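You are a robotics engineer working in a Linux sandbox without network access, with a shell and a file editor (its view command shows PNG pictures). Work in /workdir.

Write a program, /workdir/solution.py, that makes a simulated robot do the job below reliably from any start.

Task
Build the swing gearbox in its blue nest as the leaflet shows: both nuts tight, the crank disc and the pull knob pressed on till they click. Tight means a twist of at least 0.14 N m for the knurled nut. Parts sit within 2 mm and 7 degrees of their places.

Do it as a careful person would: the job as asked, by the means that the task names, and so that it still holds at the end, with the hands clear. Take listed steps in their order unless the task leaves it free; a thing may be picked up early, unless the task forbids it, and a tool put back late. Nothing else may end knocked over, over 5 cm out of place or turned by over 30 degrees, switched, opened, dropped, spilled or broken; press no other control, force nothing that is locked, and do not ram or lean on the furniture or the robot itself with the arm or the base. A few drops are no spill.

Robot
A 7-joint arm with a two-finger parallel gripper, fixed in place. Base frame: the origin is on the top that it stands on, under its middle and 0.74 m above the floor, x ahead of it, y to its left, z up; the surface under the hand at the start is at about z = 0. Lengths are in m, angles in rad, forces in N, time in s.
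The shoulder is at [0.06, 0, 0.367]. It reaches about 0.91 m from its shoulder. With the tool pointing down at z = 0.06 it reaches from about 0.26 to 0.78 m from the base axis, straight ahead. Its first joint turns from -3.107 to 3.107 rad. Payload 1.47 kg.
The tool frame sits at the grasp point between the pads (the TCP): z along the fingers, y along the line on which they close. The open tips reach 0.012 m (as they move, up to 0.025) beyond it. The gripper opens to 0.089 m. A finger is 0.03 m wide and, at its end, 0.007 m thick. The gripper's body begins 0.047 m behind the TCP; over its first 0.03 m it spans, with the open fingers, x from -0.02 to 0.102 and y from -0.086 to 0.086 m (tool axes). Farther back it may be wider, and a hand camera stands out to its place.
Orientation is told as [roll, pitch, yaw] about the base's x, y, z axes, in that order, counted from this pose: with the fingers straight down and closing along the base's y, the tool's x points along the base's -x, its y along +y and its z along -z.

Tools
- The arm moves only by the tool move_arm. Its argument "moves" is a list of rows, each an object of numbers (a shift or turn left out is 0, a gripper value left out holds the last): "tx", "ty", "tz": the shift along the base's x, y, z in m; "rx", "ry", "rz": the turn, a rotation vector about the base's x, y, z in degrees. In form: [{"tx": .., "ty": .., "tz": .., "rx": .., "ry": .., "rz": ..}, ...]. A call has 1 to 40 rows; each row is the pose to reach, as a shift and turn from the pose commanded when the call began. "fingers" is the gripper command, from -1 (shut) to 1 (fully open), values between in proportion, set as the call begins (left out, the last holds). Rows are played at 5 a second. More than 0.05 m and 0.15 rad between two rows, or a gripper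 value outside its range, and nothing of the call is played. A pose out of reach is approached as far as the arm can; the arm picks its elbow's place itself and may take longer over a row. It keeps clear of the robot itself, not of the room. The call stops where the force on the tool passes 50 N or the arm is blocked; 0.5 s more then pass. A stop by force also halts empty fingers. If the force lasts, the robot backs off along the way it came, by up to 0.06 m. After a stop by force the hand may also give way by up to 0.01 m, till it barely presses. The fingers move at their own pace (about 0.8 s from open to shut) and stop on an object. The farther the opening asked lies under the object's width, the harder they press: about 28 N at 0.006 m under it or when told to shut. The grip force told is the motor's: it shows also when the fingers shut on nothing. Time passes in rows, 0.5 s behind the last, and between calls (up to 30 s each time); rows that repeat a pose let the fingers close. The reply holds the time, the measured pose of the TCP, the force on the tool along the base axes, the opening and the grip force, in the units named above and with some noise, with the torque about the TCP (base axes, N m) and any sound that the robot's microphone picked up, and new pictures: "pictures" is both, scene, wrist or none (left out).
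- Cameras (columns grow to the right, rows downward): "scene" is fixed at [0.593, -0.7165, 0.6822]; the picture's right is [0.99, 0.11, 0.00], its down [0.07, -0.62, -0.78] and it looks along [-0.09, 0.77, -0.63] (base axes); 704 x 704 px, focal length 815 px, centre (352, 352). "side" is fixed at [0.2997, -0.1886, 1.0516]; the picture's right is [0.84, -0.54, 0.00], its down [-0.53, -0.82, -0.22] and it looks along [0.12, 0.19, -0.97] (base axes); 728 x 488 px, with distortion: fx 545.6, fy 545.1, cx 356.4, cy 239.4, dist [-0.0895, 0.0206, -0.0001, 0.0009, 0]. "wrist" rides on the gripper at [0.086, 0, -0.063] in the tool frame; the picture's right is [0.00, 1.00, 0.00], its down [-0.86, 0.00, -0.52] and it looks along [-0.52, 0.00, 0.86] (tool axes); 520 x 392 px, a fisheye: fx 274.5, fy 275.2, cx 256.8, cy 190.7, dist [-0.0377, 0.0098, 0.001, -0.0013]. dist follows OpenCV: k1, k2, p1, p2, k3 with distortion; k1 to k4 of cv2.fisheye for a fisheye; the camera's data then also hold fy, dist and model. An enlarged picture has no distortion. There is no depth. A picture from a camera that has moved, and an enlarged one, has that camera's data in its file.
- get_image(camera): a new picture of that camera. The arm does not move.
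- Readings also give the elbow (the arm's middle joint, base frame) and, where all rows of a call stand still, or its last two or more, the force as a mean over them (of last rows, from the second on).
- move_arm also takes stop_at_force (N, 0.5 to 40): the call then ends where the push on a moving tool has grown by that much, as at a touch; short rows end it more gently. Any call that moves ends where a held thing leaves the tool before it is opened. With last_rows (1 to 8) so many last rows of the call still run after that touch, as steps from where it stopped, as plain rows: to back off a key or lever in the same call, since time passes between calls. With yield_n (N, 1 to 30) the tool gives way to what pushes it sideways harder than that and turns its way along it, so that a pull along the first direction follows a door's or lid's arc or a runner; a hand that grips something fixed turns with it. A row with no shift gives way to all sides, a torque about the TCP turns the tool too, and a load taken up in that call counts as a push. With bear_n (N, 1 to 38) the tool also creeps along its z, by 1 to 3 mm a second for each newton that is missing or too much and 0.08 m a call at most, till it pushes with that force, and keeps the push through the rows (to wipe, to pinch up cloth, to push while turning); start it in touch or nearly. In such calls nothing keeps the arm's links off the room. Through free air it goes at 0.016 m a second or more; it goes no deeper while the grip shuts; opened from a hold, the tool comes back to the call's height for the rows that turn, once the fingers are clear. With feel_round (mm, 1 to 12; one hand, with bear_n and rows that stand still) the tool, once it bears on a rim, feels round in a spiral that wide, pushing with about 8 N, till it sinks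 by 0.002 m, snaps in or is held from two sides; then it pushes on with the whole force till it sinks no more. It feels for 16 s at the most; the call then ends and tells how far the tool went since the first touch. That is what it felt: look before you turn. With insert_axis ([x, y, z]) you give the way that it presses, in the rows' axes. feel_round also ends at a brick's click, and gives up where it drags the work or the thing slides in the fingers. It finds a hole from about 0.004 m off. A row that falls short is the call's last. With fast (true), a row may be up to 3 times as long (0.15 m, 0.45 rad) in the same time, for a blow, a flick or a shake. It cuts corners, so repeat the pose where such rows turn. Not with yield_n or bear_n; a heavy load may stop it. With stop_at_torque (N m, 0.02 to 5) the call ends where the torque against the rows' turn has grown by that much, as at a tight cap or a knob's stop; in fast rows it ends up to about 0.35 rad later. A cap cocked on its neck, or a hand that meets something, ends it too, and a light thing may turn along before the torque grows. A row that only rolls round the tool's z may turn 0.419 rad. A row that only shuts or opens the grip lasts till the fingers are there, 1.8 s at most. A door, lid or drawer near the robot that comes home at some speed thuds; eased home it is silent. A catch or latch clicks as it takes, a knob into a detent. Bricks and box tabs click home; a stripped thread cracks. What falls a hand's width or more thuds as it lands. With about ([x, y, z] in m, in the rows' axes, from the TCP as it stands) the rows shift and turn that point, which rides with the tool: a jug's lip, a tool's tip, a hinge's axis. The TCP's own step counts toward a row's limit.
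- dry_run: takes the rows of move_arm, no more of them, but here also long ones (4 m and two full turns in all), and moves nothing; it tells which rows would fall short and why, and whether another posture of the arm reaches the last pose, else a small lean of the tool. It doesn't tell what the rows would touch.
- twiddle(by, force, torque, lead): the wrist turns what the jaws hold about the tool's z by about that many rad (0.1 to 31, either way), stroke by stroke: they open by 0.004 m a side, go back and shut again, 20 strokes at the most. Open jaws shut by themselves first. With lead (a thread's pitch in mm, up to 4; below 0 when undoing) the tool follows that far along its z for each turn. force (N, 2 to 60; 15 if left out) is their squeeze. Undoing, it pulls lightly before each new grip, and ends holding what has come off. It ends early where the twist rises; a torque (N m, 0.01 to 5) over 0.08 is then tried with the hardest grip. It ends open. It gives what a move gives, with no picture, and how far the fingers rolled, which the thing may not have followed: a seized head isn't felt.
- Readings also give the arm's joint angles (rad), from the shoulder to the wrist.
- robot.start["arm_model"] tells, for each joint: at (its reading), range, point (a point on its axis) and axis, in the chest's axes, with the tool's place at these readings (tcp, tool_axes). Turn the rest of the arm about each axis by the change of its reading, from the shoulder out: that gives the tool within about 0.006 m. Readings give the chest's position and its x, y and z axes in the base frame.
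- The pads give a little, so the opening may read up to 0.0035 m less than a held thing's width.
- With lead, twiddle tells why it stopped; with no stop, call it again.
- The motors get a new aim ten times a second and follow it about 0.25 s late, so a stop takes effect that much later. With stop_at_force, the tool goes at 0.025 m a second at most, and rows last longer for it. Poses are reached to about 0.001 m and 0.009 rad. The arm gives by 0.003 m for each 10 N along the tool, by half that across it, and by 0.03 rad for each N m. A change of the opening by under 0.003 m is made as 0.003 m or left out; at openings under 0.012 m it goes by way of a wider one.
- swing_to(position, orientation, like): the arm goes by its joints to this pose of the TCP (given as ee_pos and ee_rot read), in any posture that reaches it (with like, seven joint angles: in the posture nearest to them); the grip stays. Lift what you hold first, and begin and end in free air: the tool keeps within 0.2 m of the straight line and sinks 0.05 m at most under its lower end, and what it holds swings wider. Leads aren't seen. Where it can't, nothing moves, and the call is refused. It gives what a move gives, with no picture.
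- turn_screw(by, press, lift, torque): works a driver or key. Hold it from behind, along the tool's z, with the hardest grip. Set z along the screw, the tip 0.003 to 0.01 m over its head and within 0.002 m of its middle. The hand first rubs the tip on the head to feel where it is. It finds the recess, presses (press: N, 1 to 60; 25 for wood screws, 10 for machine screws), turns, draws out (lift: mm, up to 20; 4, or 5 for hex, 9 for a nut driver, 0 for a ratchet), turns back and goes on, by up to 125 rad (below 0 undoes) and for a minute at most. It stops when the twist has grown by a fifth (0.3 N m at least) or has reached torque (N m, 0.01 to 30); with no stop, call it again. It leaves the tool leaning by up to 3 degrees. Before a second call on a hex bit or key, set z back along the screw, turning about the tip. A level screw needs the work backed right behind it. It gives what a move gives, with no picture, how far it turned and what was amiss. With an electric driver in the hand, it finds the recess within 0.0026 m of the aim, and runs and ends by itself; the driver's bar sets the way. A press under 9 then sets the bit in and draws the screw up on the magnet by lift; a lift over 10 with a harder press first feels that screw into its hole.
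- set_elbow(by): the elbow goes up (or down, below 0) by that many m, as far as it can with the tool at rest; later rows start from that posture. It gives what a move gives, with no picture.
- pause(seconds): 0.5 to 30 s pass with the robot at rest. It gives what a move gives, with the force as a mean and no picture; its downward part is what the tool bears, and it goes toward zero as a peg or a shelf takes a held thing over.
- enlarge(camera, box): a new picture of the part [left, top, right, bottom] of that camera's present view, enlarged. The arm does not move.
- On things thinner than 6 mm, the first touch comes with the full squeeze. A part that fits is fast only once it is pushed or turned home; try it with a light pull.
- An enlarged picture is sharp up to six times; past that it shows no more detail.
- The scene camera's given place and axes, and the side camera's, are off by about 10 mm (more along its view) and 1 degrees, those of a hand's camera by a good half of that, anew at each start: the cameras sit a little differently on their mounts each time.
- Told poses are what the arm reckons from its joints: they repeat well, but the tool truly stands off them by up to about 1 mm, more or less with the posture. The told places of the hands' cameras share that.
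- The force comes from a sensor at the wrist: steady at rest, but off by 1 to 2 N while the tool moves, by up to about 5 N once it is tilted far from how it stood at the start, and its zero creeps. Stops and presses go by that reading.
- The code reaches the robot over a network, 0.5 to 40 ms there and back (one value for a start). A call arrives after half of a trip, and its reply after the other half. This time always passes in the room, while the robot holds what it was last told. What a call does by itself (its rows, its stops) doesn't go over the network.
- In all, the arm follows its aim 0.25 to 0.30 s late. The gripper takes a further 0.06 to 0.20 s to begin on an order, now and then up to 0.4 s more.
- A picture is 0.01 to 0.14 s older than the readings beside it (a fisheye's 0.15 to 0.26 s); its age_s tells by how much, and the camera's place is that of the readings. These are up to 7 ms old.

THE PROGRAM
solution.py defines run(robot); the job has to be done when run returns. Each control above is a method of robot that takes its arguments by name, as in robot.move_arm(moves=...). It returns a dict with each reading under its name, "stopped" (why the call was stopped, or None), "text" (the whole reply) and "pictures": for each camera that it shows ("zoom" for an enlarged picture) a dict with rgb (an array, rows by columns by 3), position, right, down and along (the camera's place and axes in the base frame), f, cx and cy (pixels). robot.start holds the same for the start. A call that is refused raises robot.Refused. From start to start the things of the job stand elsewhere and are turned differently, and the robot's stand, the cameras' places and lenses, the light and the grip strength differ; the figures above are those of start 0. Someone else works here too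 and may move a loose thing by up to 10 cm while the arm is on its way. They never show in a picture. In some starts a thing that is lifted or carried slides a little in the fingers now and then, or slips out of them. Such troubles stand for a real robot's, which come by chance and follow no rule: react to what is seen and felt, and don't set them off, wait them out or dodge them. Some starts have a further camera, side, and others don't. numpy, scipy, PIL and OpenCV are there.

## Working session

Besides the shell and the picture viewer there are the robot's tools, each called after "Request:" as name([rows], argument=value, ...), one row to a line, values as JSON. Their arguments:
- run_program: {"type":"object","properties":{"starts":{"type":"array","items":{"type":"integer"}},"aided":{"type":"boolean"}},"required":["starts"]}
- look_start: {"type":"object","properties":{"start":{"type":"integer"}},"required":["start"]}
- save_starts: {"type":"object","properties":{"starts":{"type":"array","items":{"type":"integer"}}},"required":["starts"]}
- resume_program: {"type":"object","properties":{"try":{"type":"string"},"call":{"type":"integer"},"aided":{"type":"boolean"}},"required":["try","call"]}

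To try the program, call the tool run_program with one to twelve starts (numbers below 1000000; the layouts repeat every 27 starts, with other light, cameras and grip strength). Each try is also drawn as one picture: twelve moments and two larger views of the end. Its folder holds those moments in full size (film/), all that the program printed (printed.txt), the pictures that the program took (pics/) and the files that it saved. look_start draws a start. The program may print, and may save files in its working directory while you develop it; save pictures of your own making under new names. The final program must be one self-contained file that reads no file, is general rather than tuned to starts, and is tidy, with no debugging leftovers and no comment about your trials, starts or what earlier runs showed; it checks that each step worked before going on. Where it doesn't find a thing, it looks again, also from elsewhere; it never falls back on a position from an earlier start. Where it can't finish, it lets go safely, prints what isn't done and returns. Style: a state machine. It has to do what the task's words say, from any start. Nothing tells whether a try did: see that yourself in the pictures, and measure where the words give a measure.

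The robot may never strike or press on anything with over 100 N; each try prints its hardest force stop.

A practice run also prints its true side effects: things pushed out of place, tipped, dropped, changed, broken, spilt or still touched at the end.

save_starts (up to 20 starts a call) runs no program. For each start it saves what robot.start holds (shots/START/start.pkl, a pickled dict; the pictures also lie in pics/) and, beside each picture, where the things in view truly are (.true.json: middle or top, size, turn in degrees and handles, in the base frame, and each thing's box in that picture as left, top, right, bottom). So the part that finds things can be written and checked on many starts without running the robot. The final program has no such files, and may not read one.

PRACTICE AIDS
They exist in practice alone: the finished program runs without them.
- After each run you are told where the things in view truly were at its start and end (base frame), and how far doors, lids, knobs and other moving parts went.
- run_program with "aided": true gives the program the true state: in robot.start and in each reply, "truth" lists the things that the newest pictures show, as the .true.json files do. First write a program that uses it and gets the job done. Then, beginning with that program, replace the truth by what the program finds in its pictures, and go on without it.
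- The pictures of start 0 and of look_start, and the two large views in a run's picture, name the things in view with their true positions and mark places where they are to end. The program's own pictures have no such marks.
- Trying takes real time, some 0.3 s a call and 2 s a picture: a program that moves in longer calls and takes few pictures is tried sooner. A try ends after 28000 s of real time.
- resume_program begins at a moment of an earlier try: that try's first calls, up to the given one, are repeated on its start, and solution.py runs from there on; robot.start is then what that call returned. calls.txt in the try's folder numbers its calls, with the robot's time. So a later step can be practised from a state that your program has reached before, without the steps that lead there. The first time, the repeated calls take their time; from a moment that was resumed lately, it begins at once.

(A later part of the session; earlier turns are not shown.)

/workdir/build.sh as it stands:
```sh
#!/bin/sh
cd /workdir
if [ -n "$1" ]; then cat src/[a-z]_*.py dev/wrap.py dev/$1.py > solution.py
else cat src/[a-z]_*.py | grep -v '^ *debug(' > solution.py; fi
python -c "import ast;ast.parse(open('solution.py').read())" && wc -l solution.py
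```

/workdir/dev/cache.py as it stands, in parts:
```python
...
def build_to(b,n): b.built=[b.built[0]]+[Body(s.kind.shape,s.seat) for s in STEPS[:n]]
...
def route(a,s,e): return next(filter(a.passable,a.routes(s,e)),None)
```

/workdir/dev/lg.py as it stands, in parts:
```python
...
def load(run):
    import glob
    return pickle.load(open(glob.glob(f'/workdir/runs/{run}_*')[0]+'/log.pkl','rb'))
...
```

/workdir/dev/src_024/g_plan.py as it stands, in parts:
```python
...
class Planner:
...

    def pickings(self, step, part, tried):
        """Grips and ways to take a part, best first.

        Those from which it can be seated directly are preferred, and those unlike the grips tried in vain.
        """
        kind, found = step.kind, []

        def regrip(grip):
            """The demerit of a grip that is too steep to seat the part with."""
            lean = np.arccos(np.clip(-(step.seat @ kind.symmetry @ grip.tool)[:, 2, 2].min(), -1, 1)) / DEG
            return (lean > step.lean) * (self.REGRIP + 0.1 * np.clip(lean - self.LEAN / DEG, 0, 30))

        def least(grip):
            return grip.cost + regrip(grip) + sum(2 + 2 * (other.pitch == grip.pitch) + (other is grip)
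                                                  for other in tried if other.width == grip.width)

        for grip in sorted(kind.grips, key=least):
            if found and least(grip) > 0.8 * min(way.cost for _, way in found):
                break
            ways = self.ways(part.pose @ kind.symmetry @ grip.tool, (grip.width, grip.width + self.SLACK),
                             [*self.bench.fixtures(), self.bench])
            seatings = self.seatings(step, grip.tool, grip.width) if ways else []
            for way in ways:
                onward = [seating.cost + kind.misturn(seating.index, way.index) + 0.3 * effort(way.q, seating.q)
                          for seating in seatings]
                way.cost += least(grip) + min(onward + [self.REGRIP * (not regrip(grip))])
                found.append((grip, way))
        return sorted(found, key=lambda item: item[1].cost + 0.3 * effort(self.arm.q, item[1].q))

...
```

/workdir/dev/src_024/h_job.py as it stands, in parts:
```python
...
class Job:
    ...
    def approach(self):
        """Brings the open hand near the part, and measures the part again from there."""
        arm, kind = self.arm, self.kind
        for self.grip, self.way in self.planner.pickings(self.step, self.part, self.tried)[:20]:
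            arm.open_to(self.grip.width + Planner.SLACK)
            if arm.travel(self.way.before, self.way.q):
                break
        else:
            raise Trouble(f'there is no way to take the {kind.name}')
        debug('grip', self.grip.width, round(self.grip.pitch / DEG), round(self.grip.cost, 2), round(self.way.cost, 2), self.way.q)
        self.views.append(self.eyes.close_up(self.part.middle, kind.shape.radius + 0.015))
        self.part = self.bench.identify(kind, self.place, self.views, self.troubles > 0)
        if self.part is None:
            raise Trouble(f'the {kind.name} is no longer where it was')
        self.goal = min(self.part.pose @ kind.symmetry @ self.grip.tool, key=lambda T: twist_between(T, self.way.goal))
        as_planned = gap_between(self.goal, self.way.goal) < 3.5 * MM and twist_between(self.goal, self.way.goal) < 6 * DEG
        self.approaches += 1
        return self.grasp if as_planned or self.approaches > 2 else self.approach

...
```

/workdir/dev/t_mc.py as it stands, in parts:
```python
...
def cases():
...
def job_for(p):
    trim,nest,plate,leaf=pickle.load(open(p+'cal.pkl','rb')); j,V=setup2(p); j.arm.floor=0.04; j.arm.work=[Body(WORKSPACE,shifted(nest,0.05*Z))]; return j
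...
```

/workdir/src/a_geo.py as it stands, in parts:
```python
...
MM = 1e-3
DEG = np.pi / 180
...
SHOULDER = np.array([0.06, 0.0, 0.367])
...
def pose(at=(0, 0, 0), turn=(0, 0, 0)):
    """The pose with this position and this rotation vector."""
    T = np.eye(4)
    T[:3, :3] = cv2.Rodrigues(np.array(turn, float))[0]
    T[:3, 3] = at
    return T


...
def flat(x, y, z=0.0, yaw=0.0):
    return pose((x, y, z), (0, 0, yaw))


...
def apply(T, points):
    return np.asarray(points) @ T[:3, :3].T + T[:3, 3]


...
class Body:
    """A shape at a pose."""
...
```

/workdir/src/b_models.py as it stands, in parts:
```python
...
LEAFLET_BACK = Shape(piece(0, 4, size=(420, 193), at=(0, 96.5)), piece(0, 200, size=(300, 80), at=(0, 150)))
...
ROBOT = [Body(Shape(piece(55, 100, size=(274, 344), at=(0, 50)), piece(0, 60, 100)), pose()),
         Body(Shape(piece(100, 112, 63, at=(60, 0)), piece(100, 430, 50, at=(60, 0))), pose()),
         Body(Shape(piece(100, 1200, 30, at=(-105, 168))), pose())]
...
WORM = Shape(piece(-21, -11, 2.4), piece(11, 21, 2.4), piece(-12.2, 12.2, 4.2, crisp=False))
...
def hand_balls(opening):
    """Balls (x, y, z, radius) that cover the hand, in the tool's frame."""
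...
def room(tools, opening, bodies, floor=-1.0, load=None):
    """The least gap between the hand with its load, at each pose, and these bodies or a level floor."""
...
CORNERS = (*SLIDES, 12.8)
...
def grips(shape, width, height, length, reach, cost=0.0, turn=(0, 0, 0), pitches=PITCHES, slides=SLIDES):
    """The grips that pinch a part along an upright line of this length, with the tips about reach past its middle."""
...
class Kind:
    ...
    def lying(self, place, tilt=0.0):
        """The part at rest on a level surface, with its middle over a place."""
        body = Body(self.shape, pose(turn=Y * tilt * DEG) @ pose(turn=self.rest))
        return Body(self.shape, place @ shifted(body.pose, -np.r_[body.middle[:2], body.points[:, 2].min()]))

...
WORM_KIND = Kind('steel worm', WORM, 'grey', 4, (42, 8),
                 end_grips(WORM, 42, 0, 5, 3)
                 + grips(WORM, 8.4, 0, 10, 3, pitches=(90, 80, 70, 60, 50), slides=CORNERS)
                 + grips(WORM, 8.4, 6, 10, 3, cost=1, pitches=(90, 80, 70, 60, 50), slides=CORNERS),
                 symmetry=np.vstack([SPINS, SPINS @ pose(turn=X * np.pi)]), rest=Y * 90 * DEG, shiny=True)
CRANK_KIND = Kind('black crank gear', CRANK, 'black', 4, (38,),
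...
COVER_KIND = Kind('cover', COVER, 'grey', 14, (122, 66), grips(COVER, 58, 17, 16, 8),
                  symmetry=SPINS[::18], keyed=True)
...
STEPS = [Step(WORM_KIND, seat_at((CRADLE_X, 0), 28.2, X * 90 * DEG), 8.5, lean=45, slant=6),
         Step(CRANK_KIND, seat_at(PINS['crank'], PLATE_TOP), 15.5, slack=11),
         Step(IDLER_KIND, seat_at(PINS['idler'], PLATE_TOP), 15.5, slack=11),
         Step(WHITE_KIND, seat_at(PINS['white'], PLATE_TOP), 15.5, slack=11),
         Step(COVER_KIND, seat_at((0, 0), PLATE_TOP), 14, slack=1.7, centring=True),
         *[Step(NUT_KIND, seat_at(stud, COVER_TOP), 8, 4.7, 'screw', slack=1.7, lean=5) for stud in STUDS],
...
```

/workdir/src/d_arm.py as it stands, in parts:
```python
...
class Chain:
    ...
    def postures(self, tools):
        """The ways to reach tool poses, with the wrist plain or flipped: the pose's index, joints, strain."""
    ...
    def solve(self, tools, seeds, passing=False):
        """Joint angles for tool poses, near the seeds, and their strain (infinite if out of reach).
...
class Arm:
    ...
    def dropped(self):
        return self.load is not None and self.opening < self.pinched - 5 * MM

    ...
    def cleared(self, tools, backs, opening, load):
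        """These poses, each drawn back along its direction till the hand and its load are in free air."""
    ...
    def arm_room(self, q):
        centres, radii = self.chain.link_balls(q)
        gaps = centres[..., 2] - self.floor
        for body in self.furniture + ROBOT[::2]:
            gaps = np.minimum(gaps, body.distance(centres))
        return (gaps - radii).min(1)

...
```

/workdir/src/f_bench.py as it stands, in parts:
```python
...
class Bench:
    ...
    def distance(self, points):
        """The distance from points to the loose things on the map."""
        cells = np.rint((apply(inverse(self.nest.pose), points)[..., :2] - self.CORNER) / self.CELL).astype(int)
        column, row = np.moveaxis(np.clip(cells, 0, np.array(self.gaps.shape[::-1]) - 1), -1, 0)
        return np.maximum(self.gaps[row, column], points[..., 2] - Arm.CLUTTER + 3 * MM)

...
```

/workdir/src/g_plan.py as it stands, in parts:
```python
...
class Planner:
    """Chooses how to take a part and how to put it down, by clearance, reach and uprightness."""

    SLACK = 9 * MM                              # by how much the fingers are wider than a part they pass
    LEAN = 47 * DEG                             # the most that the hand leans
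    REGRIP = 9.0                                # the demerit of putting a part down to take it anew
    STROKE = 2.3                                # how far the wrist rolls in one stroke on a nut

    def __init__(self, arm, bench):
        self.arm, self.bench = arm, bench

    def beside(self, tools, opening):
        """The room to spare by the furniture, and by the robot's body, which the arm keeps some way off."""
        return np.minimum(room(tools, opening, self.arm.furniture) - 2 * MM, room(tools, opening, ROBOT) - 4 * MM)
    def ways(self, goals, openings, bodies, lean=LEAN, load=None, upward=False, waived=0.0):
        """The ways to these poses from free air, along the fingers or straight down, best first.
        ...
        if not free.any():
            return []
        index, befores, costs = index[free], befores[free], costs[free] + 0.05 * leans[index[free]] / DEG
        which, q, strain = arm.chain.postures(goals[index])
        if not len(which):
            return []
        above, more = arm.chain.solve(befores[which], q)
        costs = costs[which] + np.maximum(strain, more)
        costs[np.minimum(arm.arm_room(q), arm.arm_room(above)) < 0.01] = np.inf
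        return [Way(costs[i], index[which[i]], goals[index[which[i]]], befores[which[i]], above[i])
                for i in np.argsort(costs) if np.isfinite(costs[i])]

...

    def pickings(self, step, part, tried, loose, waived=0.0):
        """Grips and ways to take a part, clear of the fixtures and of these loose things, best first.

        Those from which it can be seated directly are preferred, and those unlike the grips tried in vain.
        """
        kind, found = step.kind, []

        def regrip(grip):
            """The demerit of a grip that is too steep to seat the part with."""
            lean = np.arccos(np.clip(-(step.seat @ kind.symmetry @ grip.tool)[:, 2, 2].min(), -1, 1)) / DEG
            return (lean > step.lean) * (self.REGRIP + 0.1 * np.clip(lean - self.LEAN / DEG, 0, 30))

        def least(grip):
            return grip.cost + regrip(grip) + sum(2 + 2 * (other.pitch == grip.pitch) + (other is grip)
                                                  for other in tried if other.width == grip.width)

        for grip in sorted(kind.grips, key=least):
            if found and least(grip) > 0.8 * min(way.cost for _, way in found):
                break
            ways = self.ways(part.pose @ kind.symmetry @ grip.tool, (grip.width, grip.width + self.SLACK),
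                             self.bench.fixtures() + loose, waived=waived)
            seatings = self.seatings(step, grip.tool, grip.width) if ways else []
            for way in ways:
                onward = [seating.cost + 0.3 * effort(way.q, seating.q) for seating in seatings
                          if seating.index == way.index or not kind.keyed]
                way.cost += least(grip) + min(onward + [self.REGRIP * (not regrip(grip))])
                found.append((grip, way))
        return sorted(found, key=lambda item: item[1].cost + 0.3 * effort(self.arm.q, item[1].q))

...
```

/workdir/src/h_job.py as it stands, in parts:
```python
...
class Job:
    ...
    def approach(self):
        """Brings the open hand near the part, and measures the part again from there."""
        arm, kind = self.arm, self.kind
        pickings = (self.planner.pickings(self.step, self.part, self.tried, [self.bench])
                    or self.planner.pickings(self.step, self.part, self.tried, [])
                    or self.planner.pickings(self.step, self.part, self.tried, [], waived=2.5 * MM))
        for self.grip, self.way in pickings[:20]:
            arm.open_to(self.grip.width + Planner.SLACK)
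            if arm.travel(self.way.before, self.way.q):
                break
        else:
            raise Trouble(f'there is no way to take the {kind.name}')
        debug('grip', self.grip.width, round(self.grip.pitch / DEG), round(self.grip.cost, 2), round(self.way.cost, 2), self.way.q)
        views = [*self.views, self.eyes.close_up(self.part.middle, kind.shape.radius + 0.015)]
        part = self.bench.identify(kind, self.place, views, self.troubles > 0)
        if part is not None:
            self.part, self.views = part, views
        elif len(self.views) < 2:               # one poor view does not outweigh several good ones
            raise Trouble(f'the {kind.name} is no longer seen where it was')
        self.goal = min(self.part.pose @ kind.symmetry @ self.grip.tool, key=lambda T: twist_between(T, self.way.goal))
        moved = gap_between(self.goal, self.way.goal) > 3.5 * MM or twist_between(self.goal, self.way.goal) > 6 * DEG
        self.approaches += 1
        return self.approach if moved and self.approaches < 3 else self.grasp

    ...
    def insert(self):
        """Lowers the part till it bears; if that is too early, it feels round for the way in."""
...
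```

```bash
cd /workdir && cat > /tmp/e.py <<'E'
import sys; sys.path.insert(0,'dev'); from sub import sub
sub('b_models.py',[("""                 + grips(WORM, 8.4, 6, 10, 3, cost=1, pitches=(90, 80, 70, 60, 50), slides=CORNERS),
""","""                 + grips(WORM, 8.4, 6, 10, 3, cost=1, pitches=(90, 80, 70, 60, 50, 40, 30), slides=CORNERS)
                 + grips(WORM, 4.8, 17, 8, 2.4, cost=6, pitches=(70, 50, 40, 30), slides=CORNERS),
""")])
sub('d_arm.py',[("self.opening < self.pinched - 5 * MM","self.opening < max(self.pinched - 5 * MM, MM)")])
sub('g_plan.py',[('''    def pickings(self, step, part, tried, loose, waived=0.0):
        """Grips and ways to take a part, clear of the fixtures and of these loose things, best first.
''','''    def pickings(self, step, part, tried):
        """Grips and ways to take a part, best first: clear of all else if may be, otherwise on looser terms."""
        fixtures = self.bench.fixtures()
        return (self.pickings_clear_of([*fixtures, self.bench], step, part, tried)
                or self.pickings_clear_of(fixtures, step, part, tried)
                or self.pickings_clear_of(fixtures, step, part, tried, lean=self.STOOP, waived=2.5 * MM))

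    def pickings_clear_of(self, bodies, step, part, tried, **terms):
        """Grips and ways to take a part without touching these bodies, best first.
'''),("""                             self.bench.fixtures() + loose, waived=waived)
""","""                             bodies, **terms)
"""),("""    LEAN = 47 * DEG                             # the most that the hand leans
""","""    LEAN = 47 * DEG                             # the most that the hand leans,
    STOOP = 62 * DEG                            # unless it has to reach under something
""")])
sub('h_job.py',[("""        pickings = (self.planner.pickings(self.step, self.part, self.tried, [self.bench])
                    or self.planner.pickings(self.step, self.part, self.tried, [])
                    or self.planner.pickings(self.step, self.part, self.tried, [], waived=2.5 * MM))
        for self.grip, self.way in pickings[:20]:
""","""        for self.grip, self.way in self.planner.pickings(self.step, self.part, self.tried)[:20]:
""")])
E
python /tmp/e.py; ./build.sh r10
```

```text
2074 solution.py
```

Request:
resume_program(try="048_start497", call=40, aided=true)

```text
start 497: the program ran to its end; ended at 514 s after 308 calls; force stops 0; side effects: none; picture: runs/051_start497/film.png
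truly, at the start (base frame, m): crank gear middle [0.356, -0.019, 0.017], turned 80.0 degrees; idler gear middle [0.323, -0.244, 0.01], turned 59.0 degrees; worm gear middle [0.232, 0.167, 0.018], turned 168.0 degrees; steel worm middle [0.15, -0.177, 0.004], turned 110.0 degrees; gearbox cover middle [0.274, -0.516, 0.014], turned -125.0 degrees; knurled nut middle [0.21, -0.412, 0.006], turned 138.0 degrees; knurled nut middle [0.031, -0.229, 0.006], turned 3.0 degrees; crank disc middle [0.138, -0.291, 0.009], turned -65.0 degrees; pull knob middle [0.082, -0.388, 0.01], turned -46.0 degrees; gearbox leaflet middle [0.488, -0.153, 0.133], turned -96.0 degrees; gearbox plate middle [0.219, -0.164, 0.028], turned -97.0 degrees
truly, at the end (base frame, m): crank gear middle [0.356, -0.019, 0.017], turned 80.0 degrees; idler gear middle [0.323, -0.244, 0.01], turned 59.0 degrees; worm gear middle [0.232, 0.167, 0.018], turned 168.0 degrees; steel worm middle [0.093, -0.116, 0.005], turned -70.0 degrees; gearbox cover middle [0.274, -0.516, 0.014], turned -125.0 degrees; knurled nut middle [0.21, -0.412, 0.006], turned 138.0 degrees; knurled nut middle [0.031, -0.229, 0.006], turned 3.0 degrees; crank disc middle [0.138, -0.291, 0.009], turned -65.0 degrees; pull knob middle [0.082, -0.388, 0.01], turned -46.0 degrees; gearbox plate middle [0.219, -0.164, 0.028], turned -97.0 degrees; gearbox leaflet middle [0.488, -0.153, 0.133], turned -96.0 degrees
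approach: there is no way to take the steel worm
approach: there is no way to take the steel worm
approach: there is no way to take the steel worm
approach: there is no way to take the steel worm
approach: there is no way to take the steel worm
approach: there is no way to take the steel worm
approach: there is no way to take the steel worm
approach: there is no way to take the steel worm
approach: there is no way to take the steel worm
approach: there is no way to take the steel worm
approach: there is no way to take the steel worm
approach: there is no way to take the steel worm
approach: there is no way to take the steel worm
approach: there is no way to take the steel worm
approach: there is no way to take the steel worm
approach: there is no way to take the steel worm
approach: there is no way to take the steel worm
approach: there is no way to take the steel worm
approach: there is no way to take the steel worm
approach: there is no way to take the steel worm
Not done: steel worm
```

```bash
cd /workdir && grep ^identify runs/051_start497/debug.txt | cut -d']' -f5- | head -5; cat > dev/t_497.py <<'E'
from dev.t_mc import *
j=job_for(R('051_start497')); k=WORM_KIND; part=k.lying(flat(0.093,-0.116,0,20*DEG)); a=j.arm; print(part.pose[:3,2])
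out=[]
for g in k.grips:
    goals=part.pose@k.symmetry@g.tool; op=g.width+.009
    goals=goals[(goals[:,2,2]<-0.1)&(room(goals,g.width,[],0.)>0.0007)&(room(goals,op,[],0.)>0.0007)]
    if not len(goals): continue
    r=room(goals,op,ROBOT)
    for T,x in zip(goals,r):
        if x>0.0:
            w,q,s=a.chain.postures([T]); B=hand_balls(op); d=ROBOT[0].distance(apply(T,B[:,:3]))-B[:,3]
            out.append((round(x*1000,1),g.width,round(np.arccos(-T[2,2])/DEG),int(d.argmin()),round(room([T],op,j.bench.fixtures())[0]*1000,1),len(w),np.round(s,1),q[:1]))
for o in sorted(out,key=lambda o:-o[0])[:12]: print(*o)
E
./py -m dev.t_497; ./py -c "
from dev.t_mc import *
j=job_for(R('051_start497')); print(j.arm.chain.low,j.arm.chain.high)"
```

```text
 0
 0
 0
 0
 0
[0.94 0.34 0.  ]
5.4 0.042 60 49 13.0 3 [0.3 0.4 0.4] [[-0.7   0.79 -0.43  2.42  0.37  1.12  2.81]]
5.1 0.042 60 49 13.1 3 [0.3 0.4 0.4] [[-0.7   0.79 -0.43  2.42  0.37  1.11  2.81]]
[-3.05 -2.02 -3.05  0.33 -3.05 -1.66 -3.05] [3.05 2.06 3.05 3.16 3.05 3.11 3.05]
```

```bash
cd /workdir && grep ^identify runs/051_start497/debug.txt | cut -c60- | head -4; grep -c REFUSED runs/051_start497/debug.txt; cat >> dev/t_497.py <<'E'
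P=j.planner.pickings(STEPS[0],part,[]); print(len(P))
for g,w in P[:6]: print(g.width,round(w.cost,1),w.q,w.before[:3,3],a.arm_room(w.q[None]),route(a,a.q,w.q) is not None)
g=[g for g in k.grips if g.width>.04]
for g in g:
    goals=part.pose@k.symmetry@g.tool
    for T in goals[(room(goals,.051,ROBOT)>0.004)&(room(goals,g.width,[],0.)>0.0007)&(goals[:,2,2]<-0.1)]:
        B=a.cleared([T],-T[:3,2],0.051,None)[0]; w,q,s=a.chain.postures([T]); ab,m=a.chain.solve([B]*len(q),q)
        print(room(np.linspace(T,B,6),0.051,j.bench.fixtures())*1000,room(np.linspace(T,B,6),0.051,ROBOT)*1000,a.arm_room(q),a.arm_room(ab),m)
E
./py -m dev.t_497 | tail -n +4
```

```text
4 [0.236 0.173 0.004] 0
3 [ 0.093 -0.115  0.005] 0
7 [ 0.099 -0.114  0.005] 0
2 [ 0.092 -0.114  0.004] 0
0
0
[13.15 14.31 21.41 31.2  36.82 38.77] [ 5.14  5.82  6.76 10.74 24.49 38.98] [ 0.01 -0.02 -0.02] [0.05 0.02 0.02] [0.45 0.46 0.5 ]
[12.97 14.63 21.78 31.57 36.87 38.77] [ 5.44  5.51  6.92 11.12 24.72 38.99] [ 0.01 -0.02 -0.02] [0.05 0.02 0.02] [0.45 0.46 0.5 ]
```

```bash
cd /workdir && cat > /tmp/e.py <<'E'
import sys; sys.path.insert(0,'dev'); from sub import sub
sub('d_arm.py',[("for body in self.furniture + ROBOT[::2]:","for body in self.furniture + self.work + ROBOT[::2]:")])
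sub('g_plan.py',[("arm.arm_room(above)) < 0.01] = np.inf","arm.arm_room(above)) < 0.01 - 4 * waived] = np.inf")])
E
python /tmp/e.py; ./py -m dev.t_497 | tail -n +4; ./build.sh r10
```

```text
2
0.042 14.3 [-0.63  0.77 -0.57  2.22  0.33  1.37  2.81] [ 0.12 -0.2   0.07] [0.05] True
0.042 14.7 [-0.63  0.77 -0.57  2.22  0.33  1.37  2.81] [ 0.12 -0.2   0.07] [0.05] True
[13.15 14.31 21.41 31.2  36.82 38.77] [ 5.14  5.82  6.76 10.74 24.49 38.98] [ 0.01 -0.02 -0.02] [0.05 0.02 0.02] [0.45 0.46 0.5 ]
[12.97 14.63 21.78 31.57 36.87 38.77] [ 5.44  5.51  6.92 11.12 24.72 38.99] [ 0.01 -0.02 -0.02] [0.05 0.02 0.02] [0.45 0.46 0.5 ]
2074 solution.py
```

Request:
resume_program(try="048_start497", call=40, aided=true)

```text
start 497: the program ran to its end; ended at 145 s after 67 calls; force stops 0; side effects: none; picture: runs/052_start497/film.png
truly, at the start (base frame, m): crank gear middle [0.356, -0.019, 0.017], turned 80.0 degrees; idler gear middle [0.323, -0.244, 0.01], turned 59.0 degrees; worm gear middle [0.232, 0.167, 0.018], turned 168.0 degrees; steel worm middle [0.15, -0.177, 0.004], turned 110.0 degrees; gearbox cover middle [0.274, -0.516, 0.014], turned -125.0 degrees; knurled nut middle [0.21, -0.412, 0.006], turned 138.0 degrees; knurled nut middle [0.031, -0.229, 0.006], turned 3.0 degrees; crank disc middle [0.138, -0.291, 0.009], turned -65.0 degrees; pull knob middle [0.082, -0.388, 0.01], turned -46.0 degrees; gearbox leaflet middle [0.488, -0.153, 0.133], turned -96.0 degrees; gearbox plate middle [0.219, -0.164, 0.028], turned -97.0 degrees
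truly, at the end (base frame, m): crank gear middle [0.356, -0.019, 0.017], turned 80.0 degrees; idler gear middle [0.323, -0.244, 0.01], turned 59.0 degrees; worm gear middle [0.232, 0.167, 0.018], turned 168.0 degrees; steel worm middle [0.224, -0.119, 0.028], turned -97.0 degrees; gearbox cover middle [0.274, -0.516, 0.014], turned -125.0 degrees; knurled nut middle [0.21, -0.412, 0.006], turned 138.0 degrees; knurled nut middle [0.031, -0.229, 0.006], turned 3.0 degrees; crank disc middle [0.138, -0.291, 0.009], turned -65.0 degrees; pull knob middle [0.082, -0.388, 0.01], turned -46.0 degrees; gearbox plate middle [0.219, -0.164, 0.028], turned -97.0 degrees; gearbox leaflet middle [0.488, -0.153, 0.133], turned -96.0 degrees
The gearbox is built.
```

```bash
cd /workdir && cat > dev/t_mc3.py <<'E'
from dev.t_mc import *
C=cases(); cur=None; n_=0
for l,p,name,c,yaw in C:
    trim,nest,plate,leaf=pickle.load(open(p+'cal.pkl','rb'))
    g=np.r_[c,0]; Rr=np.linalg.norm(c-SHOULDER[:2]); lf=Body(LEAFLET_BACK,leaf).distance(g+0.002*Z); k=KN[name]
    if Rr<(0.76 if k is COVER_KIND or k is WORM_KIND else 0.84) and lf>k.shape.radius+0.015: continue
    if p!=cur: cur=p; j=job_for(p)
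    n=next(i for i,s in enumerate(STEPS) if s.kind is k); build_to(j.bench,n); n_+=1
    part=k.lying(flat(*c,0,(yaw+90*(k is WORM_KIND))*DEG)); F=j.bench.fixtures()
    if not any(j.planner.ways(part.pose@k.symmetry@g.tool,(g.width,g.width+.009),F,62*DEG,waived=2.5*MM) for g in sorted(k.grips,key=lambda g:g.cost)):
        print(l,name,c*1000,yaw,'R %.0f leaf %.0f wall %.0f'%(Rr*1000,lf*1000,j.arm.furniture[2].distance(g+0.002*Z)*1000),flush=True)
print(n_,len(C))
E
timeout 570 ./py -m dev.t_mc3
```

```text
2 idler gear [814.09 423.15] -169.0 R 865 leaf 284 wall 195
2 idler gear [817.68 428.51] -169.0 R 870 leaf 290 wall 189
3 gearbox cover [685.31 476.59] -23.0 R 786 leaf 124 wall 224
13 crank gear [947.64 -39.75] -18.0 R 889 leaf 70 wall 287
13 crank gear [978.43 -44.27] -18.0 R 919 leaf 67 wall 284
13 crank gear [975.21 -52.4 ] -18.0 R 917 leaf 59 wall 275
17 crank gear [231.72 853.73] 25.0 R 871 leaf 302 wall 200
17 steel worm [467.39 692.91] 60.0 R 804 leaf 17 wall 224
19 idler gear [823.2  439.18] 160.0 R 881 leaf 157 wall 211
19 idler gear [839.75 352.13] 160.0 R 856 leaf 102 wall 141
20 idler gear [ 838.48 -369.86] 83.0 R 862 leaf 313 wall 173
20 idler gear [ 798.17 -451.08] 83.0 R 865 leaf 254 wall 209
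23 gearbox cover [ 774.27 -314.16] 63.0 R 780 leaf 242 wall 345
23 gearbox cover [ 688.86 -430.04] 63.0 R 762 leaf 357 wall 488
23 gearbox cover [ 707.87 -429.38] 63.0 R 777 leaf 355 wall 474
23 gearbox cover [ 765.62 -372.94] 63.0 R 798 leaf 299 wall 393
23 gearbox cover [ 723.53 -389.57] 63.0 R 769 leaf 314 wall 435
105 2916
```

```bash
cd /workdir && ./build.sh && awk 'length>120' solution.py; cp solution.py dev/good_053.py.txt
```

```text
2022 solution.py
```

Request:
run_program(starts=[454,455,457,458,459,460,461,462,463,464,468,471])

```text
start 454: the program ran to its end; ended at 609 s after 275 calls; force stops 0; side effects: none; picture: runs/053_start454/film.png
truly, at the start (base frame, m): crank gear middle [-0.006, 0.354, 0.017], turned -28.0 degrees; idler gear middle [0.305, 0.372, 0.01], turned 22.0 degrees; worm gear middle [0.478, 0.182, 0.018], turned 58.0 degrees; steel worm middle [0.004, 0.426, 0.004], turned -43.0 degrees; gearbox cover middle [0.626, 0.411, 0.014], turned -130.0 degrees; knurled nut middle [0.624, 0.13, 0.006], turned 63.0 degrees; knurled nut middle [0.605, 0.254, 0.006], turned -136.0 degrees; crank disc middle [0.675, 0.239, 0.009], turned 94.0 degrees; pull knob middle [0.424, 0.052, 0.01], turned -43.0 degrees; gearbox leaflet middle [0.295, 0.535, 0.133], turned -7.0 degrees; gearbox plate middle [0.357, 0.261, 0.028], turned -3.0 degrees
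truly, at the end (base frame, m): crank gear middle [0.383, 0.26, 0.031], turned -120.0 degrees; idler gear middle [0.358, 0.261, 0.024], turned -18.0 degrees; worm gear middle [0.332, 0.263, 0.032], turned 75.0 degrees; steel worm middle [0.313, 0.263, 0.028], turned 177.0 degrees; gearbox cover middle [0.357, 0.261, 0.027], turned -3.0 degrees; knurled nut middle [0.347, 0.24, 0.045], turned 140.0 degrees; knurled nut middle [0.406, 0.278, 0.045], turned -169.0 degrees; crank disc middle [0.383, 0.26, 0.049], turned -5.0 degrees; pull knob middle [0.332, 0.263, 0.052], turned 27.0 degrees; gearbox plate middle [0.358, 0.261, 0.028], turned -3.0 degrees; gearbox leaflet middle [0.295, 0.535, 0.133], turned -7.0 degrees
The gearbox is built.

start 455: the program ran to its end; ended at 779 s after 371 calls; force stops 0; side effects: none; picture: runs/053_start455/film.png
truly, at the start (base frame, m): crank gear middle [0.515, 0.031, 0.017], turned -106.0 degrees; idler gear middle [0.449, 0.314, 0.01], turned 36.0 degrees; worm gear middle [0.334, 0.326, 0.018], turned 68.0 degrees; steel worm middle [0.396, 0.159, 0.004], turned 2.0 degrees; gearbox cover middle [0.68, -0.334, 0.014], turned 63.0 degrees; knurled nut middle [0.511, -0.17, 0.006], turned 82.0 degrees; knurled nut middle [0.332, -0.116, 0.006], turned -171.0 degrees; crank disc middle [0.629, -0.073, 0.009], turned -133.0 degrees; pull knob middle [0.587, -0.257, 0.01], turned -79.0 degrees; gearbox leaflet middle [0.64, 0.137, 0.133], turned -42.0 degrees; gearbox plate middle [0.439, -0.051, 0.028], turned -45.0 degrees
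truly, at the end (base frame, m): crank gear middle [0.457, -0.07, 0.031], turned -102.0 degrees; idler gear middle [0.439, -0.051, 0.024], turned -55.0 degrees; worm gear middle [0.421, -0.032, 0.032], turned 119.0 degrees; steel worm middle [0.408, -0.019, 0.028], turned -45.0 degrees; gearbox cover middle [0.439, -0.051, 0.027], turned -45.0 degrees; knurled nut middle [0.417, -0.06, 0.045], turned 89.0 degrees; knurled nut middle [0.485, -0.071, 0.045], turned -153.0 degrees; crank disc middle [0.457, -0.07, 0.049], turned -45.0 degrees; pull knob middle [0.421, -0.032, 0.052], turned -90.0 degrees; gearbox plate middle [0.439, -0.051, 0.028], turned -45.0 degrees; gearbox leaflet middle [0.64, 0.137, 0.133], turned -42.0 degrees
carry: stopped on the way: the held thing left the tool; the commanded pose is now the measured one
The gearbox is built.

start 457: the program ran to its end; ended at 616 s after 276 calls; force stops 1, the hardest at 58 N; side effects: none; picture: runs/053_start457/film.png
truly, at the start (base frame, m): crank gear middle [0.413, 0.054, 0.017], turned -83.0 degrees; idler gear middle [0.412, -0.072, 0.01], turned 118.0 degrees; worm gear middle [0.363, -0.277, 0.018], turned 10.0 degrees; steel worm middle [0.245, 0.224, 0.004], turned 149.0 degrees; gearbox cover middle [0.367, -0.373, 0.014], turned 172.0 degrees; knurled nut middle [0.294, -0.304, 0.006], turned -154.0 degrees; knurled nut middle [0.462, -0.266, 0.006], turned 170.0 degrees; crank disc middle [0.501, -0.314, 0.009], turned -79.0 degrees; pull knob middle [0.254, -0.035, 0.01], turned -126.0 degrees; gearbox leaflet middle [0.597, -0.048, 0.133], turned -85.0 degrees; gearbox plate middle [0.32, -0.119, 0.028], turned -84.0 degrees
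truly, at the end (base frame, m): crank gear middle [0.323, -0.146, 0.031], turned -123.0 degrees; idler gear middle [0.32, -0.119, 0.024], turned 86.0 degrees; worm gear middle [0.317, -0.094, 0.032], turned 51.0 degrees; steel worm middle [0.315, -0.075, 0.028], turned 96.0 degrees; gearbox cover middle [0.32, -0.12, 0.027], turned -84.0 degrees; knurled nut middle [0.344, -0.164, 0.045], turned -154.0 degrees; knurled nut middle [0.298, -0.113, 0.045], turned 130.0 degrees; crank disc middle [0.323, -0.146, 0.049], turned -81.0 degrees; pull knob middle [0.317, -0.094, 0.052], turned -97.0 degrees; gearbox plate middle [0.32, -0.12, 0.028], turned -84.0 degrees; gearbox leaflet middle [0.597, -0.048, 0.133], turned -85.0 degrees
The gearbox is built.

start 458: the program ran to its end; ended at 609 s after 279 calls; force stops 0; side effects: none; picture: runs/053_start458/film.png
truly, at the start (base frame, m): crank gear middle [0.603, 0.43, 0.017], turned -143.0 degrees; idler gear middle [0.709, 0.153, 0.01], turned 111.0 degrees; worm gear middle [0.379, 0.085, 0.018], turned -154.0 degrees; steel worm middle [0.581, 0.073, 0.004], turned 155.0 degrees; gearbox cover middle [0.401, -0.109, 0.014], turned -149.0 degrees; knurled nut middle [0.329, -0.006, 0.006], turned -3.0 degrees; knurled nut middle [0.327, 0.057, 0.006], turned -126.0 degrees; crank disc middle [0.542, -0.039, 0.009], turned -74.0 degrees; pull knob middle [0.261, 0.054, 0.01], turned 171.0 degrees; gearbox leaflet middle [0.709, -0.066, 0.133], turned -138.0 degrees; gearbox plate middle [0.52, 0.138, 0.028], turned -136.0 degrees
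truly, at the end (base frame, m): crank gear middle [0.502, 0.119, 0.031], turned -153.0 degrees; idler gear middle [0.52, 0.138, 0.024], turned 172.0 degrees; worm gear middle [0.539, 0.156, 0.032], turned 150.0 degrees; steel worm middle [0.553, 0.169, 0.028], turned -136.0 degrees; gearbox cover middle [0.521, 0.138, 0.027], turned -135.0 degrees; knurled nut middle [0.5, 0.091, 0.045], turned 26.0 degrees; knurled nut middle [0.512, 0.159, 0.045], turned -177.0 degrees; crank disc middle [0.502, 0.119, 0.049], turned -136.0 degrees; pull knob middle [0.539, 0.156, 0.052], turned 160.0 degrees; gearbox plate middle [0.521, 0.138, 0.028], turned -136.0 degrees; gearbox leaflet middle [0.709, -0.066, 0.133], turned -138.0 degrees
The gearbox is built.

start 459: the program ran to its end; ended at 637 s after 284 calls; force stops 0; side effects: none; picture: runs/053_start459/film.png
truly, at the start (base frame, m): crank gear middle [0.134, 0.306, 0.017], turned 113.0 degrees; idler gear middle [0.558, 0.048, 0.01], turned -163.0 degrees; worm gear middle [0.378, 0.227, 0.018], turned -152.0 degrees; steel worm middle [0.496, -0.132, 0.004], turned 13.0 degrees; gearbox cover middle [0.619, -0.117, 0.014], turned 134.0 degrees; knurled nut middle [0.6, -0.188, 0.006], turned 2.0 degrees; knurled nut middle [0.758, -0.168, 0.006], turned 60.0 degrees; crank disc middle [0.452, -0.078, 0.009], turned -66.0 degrees; pull knob middle [0.516, -0.295, 0.01], turned -53.0 degrees; gearbox leaflet middle [0.584, 0.261, 0.133], turned -34.0 degrees; gearbox plate middle [0.443, 0.03, 0.028], turned -39.0 degrees
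truly, at the end (base frame, m): crank gear middle [0.464, 0.014, 0.031], turned -27.0 degrees; idler gear middle [0.444, 0.03, 0.024], turned -144.0 degrees; worm gear middle [0.423, 0.046, 0.032], turned 107.0 degrees; steel worm middle [0.409, 0.058, 0.028], turned -39.0 degrees; gearbox cover middle [0.444, 0.03, 0.027], turned -39.0 degrees; knurled nut middle [0.423, 0.019, 0.045], turned 2.0 degrees; knurled nut middle [0.492, 0.016, 0.045], turned 120.0 degrees; crank disc middle [0.464, 0.014, 0.049], turned -38.0 degrees; pull knob middle [0.423, 0.046, 0.052], turned -13.0 degrees; gearbox plate middle [0.444, 0.03, 0.028], turned -39.0 degrees; gearbox leaflet middle [0.584, 0.261, 0.133], turned -34.0 degrees
The gearbox is built.

start 460: the program ran to its end; ended at 623 s after 282 calls; force stops 0; side effects: none; picture: runs/053_start460/film.png
truly, at the start (base frame, m): crank gear middle [0.006, 0.28, 0.017], turned -156.0 degrees; idler gear middle [0.212, 0.413, 0.01], turned -90.0 degrees; worm gear middle [0.338, 0.385, 0.018], turned 177.0 degrees; steel worm middle [0.105, 0.277, 0.004], turned -55.0 degrees; gearbox cover middle [0.543, 0.289, 0.014], turned -12.0 degrees; knurled nut middle [0.512, 0.212, 0.006], turned -75.0 degrees; knurled nut middle [0.4, 0.349, 0.006], turned 173.0 degrees; crank disc middle [0.665, 0.364, 0.009], turned 142.0 degrees; pull knob middle [0.603, 0.093, 0.01], turned -132.0 degrees; gearbox plate middle [0.356, 0.257, 0.028], turned -7.0 degrees; gearbox leaflet middle [0.388, 0.534, 0.133], turned -7.0 degrees
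truly, at the end (base frame, m): crank gear middle [0.382, 0.254, 0.031], turned 83.0 degrees; idler gear middle [0.357, 0.257, 0.024], turned -131.0 degrees; worm gear middle [0.331, 0.26, 0.032], turned 147.0 degrees; steel worm middle [0.312, 0.262, 0.028], turned 173.0 degrees; gearbox cover middle [0.357, 0.257, 0.027], turned -7.0 degrees; knurled nut middle [0.406, 0.27, 0.045], turned -76.0 degrees; knurled nut middle [0.345, 0.237, 0.045], turned 169.0 degrees; crank disc middle [0.382, 0.254, 0.049], turned -10.0 degrees; pull knob middle [0.331, 0.26, 0.052], turned -112.0 degrees; gearbox plate middle [0.357, 0.257, 0.028], turned -7.0 degrees; gearbox leaflet middle [0.388, 0.534, 0.133], turned -7.0 degrees
The gearbox is built.

start 461: the program ran to its end; ended at 606 s after 285 calls; force stops 0; side effects: none; picture: runs/053_start461/film.png
truly, at the start (base frame, m): crank gear middle [0.636, 0.154, 0.017], turned 46.0 degrees; idler gear middle [0.72, 0.429, 0.01], turned -169.0 degrees; worm gear middle [0.747, 0.22, 0.018], turned 160.0 degrees; steel worm middle [0.401, 0.185, 0.004], turned -51.0 degrees; gearbox cover middle [0.434, 0.004, 0.014], turned 175.0 degrees; knurled nut middle [0.287, 0.161, 0.006], turned -69.0 degrees; knurled nut middle [0.391, 0.226, 0.006], turned 146.0 degrees; crank disc middle [0.566, 0.066, 0.009], turned -136.0 degrees; pull knob middle [0.329, 0.2, 0.01], turned -53.0 degrees; gearbox plate middle [0.51, 0.154, 0.028], turned -134.0 degrees
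truly, at the end (base frame, m): crank gear middle [0.492, 0.135, 0.031], turned 50.0 degrees; idler gear middle [0.51, 0.154, 0.024], turned 123.0 degrees; worm gear middle [0.529, 0.173, 0.032], turned 17.0 degrees; steel worm middle [0.541, 0.187, 0.028], turned -134.0 degrees; gearbox cover middle [0.511, 0.154, 0.027], turned -134.0 degrees; knurled nut middle [0.501, 0.175, 0.045], turned -129.0 degrees; knurled nut middle [0.492, 0.107, 0.045], turned 99.0 degrees; crank disc middle [0.492, 0.135, 0.049], turned -133.0 degrees; pull knob middle [0.529, 0.173, 0.052], turned -4.0 degrees; gearbox plate middle [0.511, 0.154, 0.028], turned -134.0 degrees; gearbox leaflet middle [0.674, -0.069, 0.133], turned -136.0 degrees
The gearbox is built.

start 462: the program ran to its end; ended at 632 s after 292 calls; force stops 0; side effects: none; picture: runs/053_start462/film.png
truly, at the start (base frame, m): crank gear middle [0.356, 0.399, 0.017], turned -80.0 degrees; idler gear middle [0.27, 0.407, 0.01], turned 132.0 degrees; worm gear middle [0.183, 0.457, 0.018], turned -171.0 degrees; steel worm middle [0.105, 0.392, 0.006], turned -159.0 degrees; gearbox cover middle [0.607, 0.417, 0.014], turned -23.0 degrees; knurled nut middle [0.509, 0.285, 0.006], turned -176.0 degrees; knurled nut middle [0.301, 0.22, 0.006], turned -22.0 degrees; crank disc middle [0.513, 0.208, 0.009], turned 137.0 degrees; pull knob middle [0.468, 0.274, 0.01], turned -165.0 degrees; gearbox plate middle [0.336, 0.302, 0.028], turned 0.0 degrees; gearbox leaflet middle [0.351, 0.589, 0.133], turned 0.0 degrees
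truly, at the end (base frame, m): crank gear middle [0.362, 0.301, 0.031], turned -95.0 degrees; idler gear middle [0.336, 0.302, 0.024], turned 139.0 degrees; worm gear middle [0.31, 0.302, 0.032], turned -132.0 degrees; steel worm middle [0.291, 0.302, 0.028], turned 0.0 degrees; gearbox cover middle [0.336, 0.301, 0.027], turned 0.0 degrees; knurled nut middle [0.383, 0.32, 0.045], turned -164.0 degrees; knurled nut middle [0.327, 0.28, 0.045], turned -15.0 degrees; crank disc middle [0.362, 0.301, 0.049], turned -1.0 degrees; pull knob middle [0.31, 0.302, 0.052], turned -165.0 degrees; gearbox plate middle [0.336, 0.301, 0.028], turned 0.0 degrees; gearbox leaflet middle [0.351, 0.589, 0.133], turned 0.0 degrees
The gearbox is built.

start 463: the program ran to its end; ended at 641 s after 303 calls; force stops 0; side effects: none; picture: runs/053_start463/film.png
truly, at the start (base frame, m): crank gear middle [0.762, 0.296, 0.017], turned -32.0 degrees; idler gear middle [0.685, 0.196, 0.01], turned -163.0 degrees; worm gear middle [0.665, 0.381, 0.018], turned 69.0 degrees; steel worm middle [0.636, 0.142, 0.004], turned -37.0 degrees; gearbox cover middle [0.482, 0.026, 0.014], turned -65.0 degrees; knurled nut middle [0.229, 0.244, 0.006], turned 155.0 degrees; knurled nut middle [0.268, -0.076, 0.006], turned -94.0 degrees; crank disc middle [0.325, 0.006, 0.009], turned 91.0 degrees; pull knob middle [0.415, 0.331, 0.01], turned 96.0 degrees; gearbox leaflet middle [0.72, -0.003, 0.133], turned -130.0 degrees; gearbox plate middle [0.536, 0.191, 0.028], turned -128.0 degrees
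truly, at the end (base frame, m): crank gear middle [0.519, 0.171, 0.031], turned -62.0 degrees; idler gear middle [0.535, 0.191, 0.024], turned -113.0 degrees; worm gear middle [0.552, 0.212, 0.032], turned 37.0 degrees; steel worm middle [0.563, 0.226, 0.028], turned -129.0 degrees; gearbox cover middle [0.535, 0.191, 0.027], turned -128.0 degrees; knurled nut middle [0.521, 0.142, 0.045], turned 164.0 degrees; knurled nut middle [0.524, 0.211, 0.045], turned -134.0 degrees; crank disc middle [0.519, 0.171, 0.049], turned -127.0 degrees; pull knob middle [0.552, 0.212, 0.052], turned 56.0 degrees; gearbox plate middle [0.535, 0.191, 0.028], turned -128.0 degrees; gearbox leaflet middle [0.72, -0.003, 0.133], turned -130.0 degrees
The gearbox is built.

start 464: the program ran to its end; ended at 674 s after 330 calls; force stops 0; side effects: none; picture: runs/053_start464/film.png
truly, at the start (base frame, m): crank gear middle [0.261, 0.353, 0.017], turned -74.0 degrees; idler gear middle [0.037, 0.308, 0.01], turned -168.0 degrees; worm gear middle [0.311, 0.15, 0.018], turned -65.0 degrees; steel worm middle [0.374, 0.076, 0.004], turned -164.0 degrees; gearbox cover middle [0.473, -0.127, 0.014], turned -99.0 degrees; knurled nut middle [0.542, -0.242, 0.006], turned -51.0 degrees; knurled nut middle [0.583, -0.168, 0.006], turned -11.0 degrees; crank disc middle [0.178, -0.114, 0.009], turned 141.0 degrees; pull knob middle [0.43, -0.257, 0.01], turned 130.0 degrees; gearbox plate middle [0.304, 0.019, 0.028], turned -51.0 degrees
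truly, at the end (base frame, m): worm gear middle [0.288, 0.039, 0.032], turned -114.0 degrees; gearbox cover middle [0.304, 0.019, 0.027], turned -51.0 degrees; knurled nut middle [0.348, -0.006, 0.045], turned 17.0 degrees; knurled nut middle [0.281, 0.013, 0.045], turned 82.0 degrees; crank disc middle [0.32, -0.001, 0.049], turned -54.0 degrees; pull knob middle [0.288, 0.039, 0.052], turned 110.0 degrees; gearbox plate middle [0.304, 0.019, 0.028], turned -51.0 degrees; gearbox leaflet middle [0.498, 0.169, 0.133], turned -49.0 degrees
approach: the steel worm is no longer seen where it was
The gearbox is built.

start 468: the program ran to its end; ended at 627 s after 289 calls; force stops 0; side effects: none; picture: runs/053_start468/film.png
truly, at the start (base frame, m): crank gear middle [0.404, -0.157, 0.017], turned 112.0 degrees; idler gear middle [0.407, -0.257, 0.01], turned -57.0 degrees; worm gear middle [0.317, 0.051, 0.018], turned 105.0 degrees; steel worm middle [0.481, -0.09, 0.004], turned 147.0 degrees; gearbox cover middle [0.378, -0.535, 0.014], turned 35.0 degrees; knurled nut middle [0.283, -0.222, 0.006], turned 131.0 degrees; knurled nut middle [0.221, -0.581, 0.006], turned -68.0 degrees; crank disc middle [0.316, -0.704, 0.009], turned -108.0 degrees; pull knob middle [0.282, -0.503, 0.01], turned -2.0 degrees; gearbox leaflet middle [0.569, -0.33, 0.133], turned -90.0 degrees; gearbox plate middle [0.288, -0.338, 0.028], turned -89.0 degrees
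truly, at the end (base frame, m): crank gear middle [0.288, -0.364, 0.031], turned 73.0 degrees; idler gear middle [0.288, -0.338, 0.024], turned -39.0 degrees; worm gear middle [0.288, -0.312, 0.032], turned 26.0 degrees; steel worm middle [0.287, -0.294, 0.028], turned 91.0 degrees; gearbox cover middle [0.288, -0.338, 0.027], turned -89.0 degrees; knurled nut middle [0.267, -0.329, 0.045], turned 92.0 degrees; knurled nut middle [0.308, -0.385, 0.045], turned -78.0 degrees; crank disc middle [0.288, -0.364, 0.049], turned -88.0 degrees; pull knob middle [0.288, -0.312, 0.052], turned 9.0 degrees; gearbox plate middle [0.288, -0.338, 0.028], turned -89.0 degrees; gearbox leaflet middle [0.569, -0.33, 0.133], turned -90.0 degrees
The gearbox is built.

start 471: the program ran to its end; ended at 649 s after 300 calls; force stops 0; side effects: none; picture: runs/053_start471/film.png
truly, at the start (base frame, m): crank gear middle [0.381, -0.342, 0.017], turned -6.0 degrees; idler gear middle [0.395, -0.102, 0.01], turned 62.0 degrees; worm gear middle [0.366, 0.105, 0.018], turned -18.0 degrees; steel worm middle [0.14, -0.233, 0.004], turned 146.0 degrees; gearbox cover middle [0.026, -0.544, 0.014], turned -164.0 degrees; knurled nut middle [0.189, -0.234, 0.006], turned -77.0 degrees; knurled nut middle [0.318, -0.406, 0.006], turned 140.0 degrees; crank disc middle [0.04, -0.294, 0.009], turned -56.0 degrees; pull knob middle [0.334, -0.17, 0.01], turned -160.0 degrees; gearbox plate middle [0.261, -0.248, 0.028], turned -90.0 degrees; gearbox leaflet middle [0.541, -0.246, 0.133], turned -92.0 degrees
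truly, at the end (base frame, m): crank gear middle [0.261, -0.274, 0.031], turned -30.0 degrees; idler gear middle [0.261, -0.248, 0.024], turned -11.0 degrees; worm gear middle [0.261, -0.222, 0.032], turned -132.0 degrees; steel worm middle [0.261, -0.203, 0.028], turned -89.0 degrees; gearbox cover middle [0.261, -0.248, 0.027], turned -90.0 degrees; knurled nut middle [0.239, -0.239, 0.045], turned -78.0 degrees; knurled nut middle [0.28, -0.295, 0.045], turned 144.0 degrees; crank disc middle [0.261, -0.274, 0.049], turned -88.0 degrees; pull knob middle [0.261, -0.222, 0.052], turned 170.0 degrees; gearbox plate middle [0.261, -0.248, 0.028], turned -90.0 degrees; gearbox leaflet middle [0.541, -0.246, 0.133], turned -92.0 degrees
The gearbox is built.
```

```bash
cd /workdir && cmp solution.py dev/good_053.py.txt && wc -l solution.py && ls runs | tail -15 && ls runs/053_start457 && cat runs/053_start457/printed.txt | tail -30
```

```text
2022 solution.py
050_start497
051_start497
052_start497
053_start454
053_start455
053_start457
053_start458
053_start459
053_start460
053_start461
053_start462
053_start463
053_start464
053_start468
053_start471
calls.txt
film
film.png
pics
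printed.txt
solution.py
The gearbox is built.
```

```bash
cd /workdir && grep -n -i -E "force|stop" runs/053_start457/calls.txt | cut -c1-220 | head -60; wc -l runs/053_start457/calls.txt
```

```text
276 runs/053_start457/calls.txt
```

```bash
cd /workdir && head -5 runs/053_start457/calls.txt | cut -c1-200; echo ...; tail -70 runs/053_start457/calls.txt | cut -c1-160
```

```text
1 1.1 s move_arm
2 3.2 s swing_to
3 4.2 s pause
4 4.2 s get_image
5 4.3 s enlarge
...
207 523.2 s swing_to
208 524.2 s pause
209 524.3 s enlarge
210 528.9 s move_arm
211 531.1 s swing_to
212 532.1 s pause
213 532.2 s enlarge
214 533.3 s move_arm
215 535.5 s move_arm
216 537.3 s move_arm
217 539.7 s move_arm
218 540.8 s swing_to
219 541.9 s swing_to
220 542.9 s pause
221 543.0 s enlarge
222 543.1 s enlarge
223 544.2 s move_arm
224 545.2 s move_arm
225 546.6 s move_arm
226 547.8 s move_arm
227 548.9 s pause
228 548.9 s enlarge
229 552.8 s move_arm
230 554.0 s move_arm
231 555.0 s move_arm
232 556.1 s pause
233 556.1 s enlarge
234 557.6 s move_arm
235 558.7 s swing_to
236 559.8 s swing_to
237 561.3 s move_arm
238 563.9 s move_arm
239 564.7 s move_arm
240 565.9 s move_arm
241 567.0 s pause
242 567.0 s enlarge
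243 569.3 s swing_to
244 570.3 s pause
245 570.4 s enlarge
246 572.4 s move_arm
247 574.5 s swing_to
248 575.5 s pause
249 575.6 s enlarge
250 577.8 s move_arm
251 580.2 s move_arm
252 582.1 s move_arm
253 584.6 s move_arm
254 586.5 s swing_to
255 587.6 s pause
256 587.6 s enlarge
257 588.1 s enlarge
258 589.2 s move_arm
259 590.6 s move_arm
260 592.6 s move_arm
261 593.6 s move_arm
262 594.8 s move_arm
263 595.8 s pause
264 595.9 s enlarge
265 597.8 s move_arm
266 599.8 s swing_to
267 602.5 s move_arm
268 605.1 s move_arm
269 607.7 s move_arm
270 609.6 s move_arm
271 610.6 s move_arm
272 611.8 s move_arm
273 612.9 s pause
274 612.9 s enlarge
275 614.6 s move_arm
276 616.0 s move_arm
```

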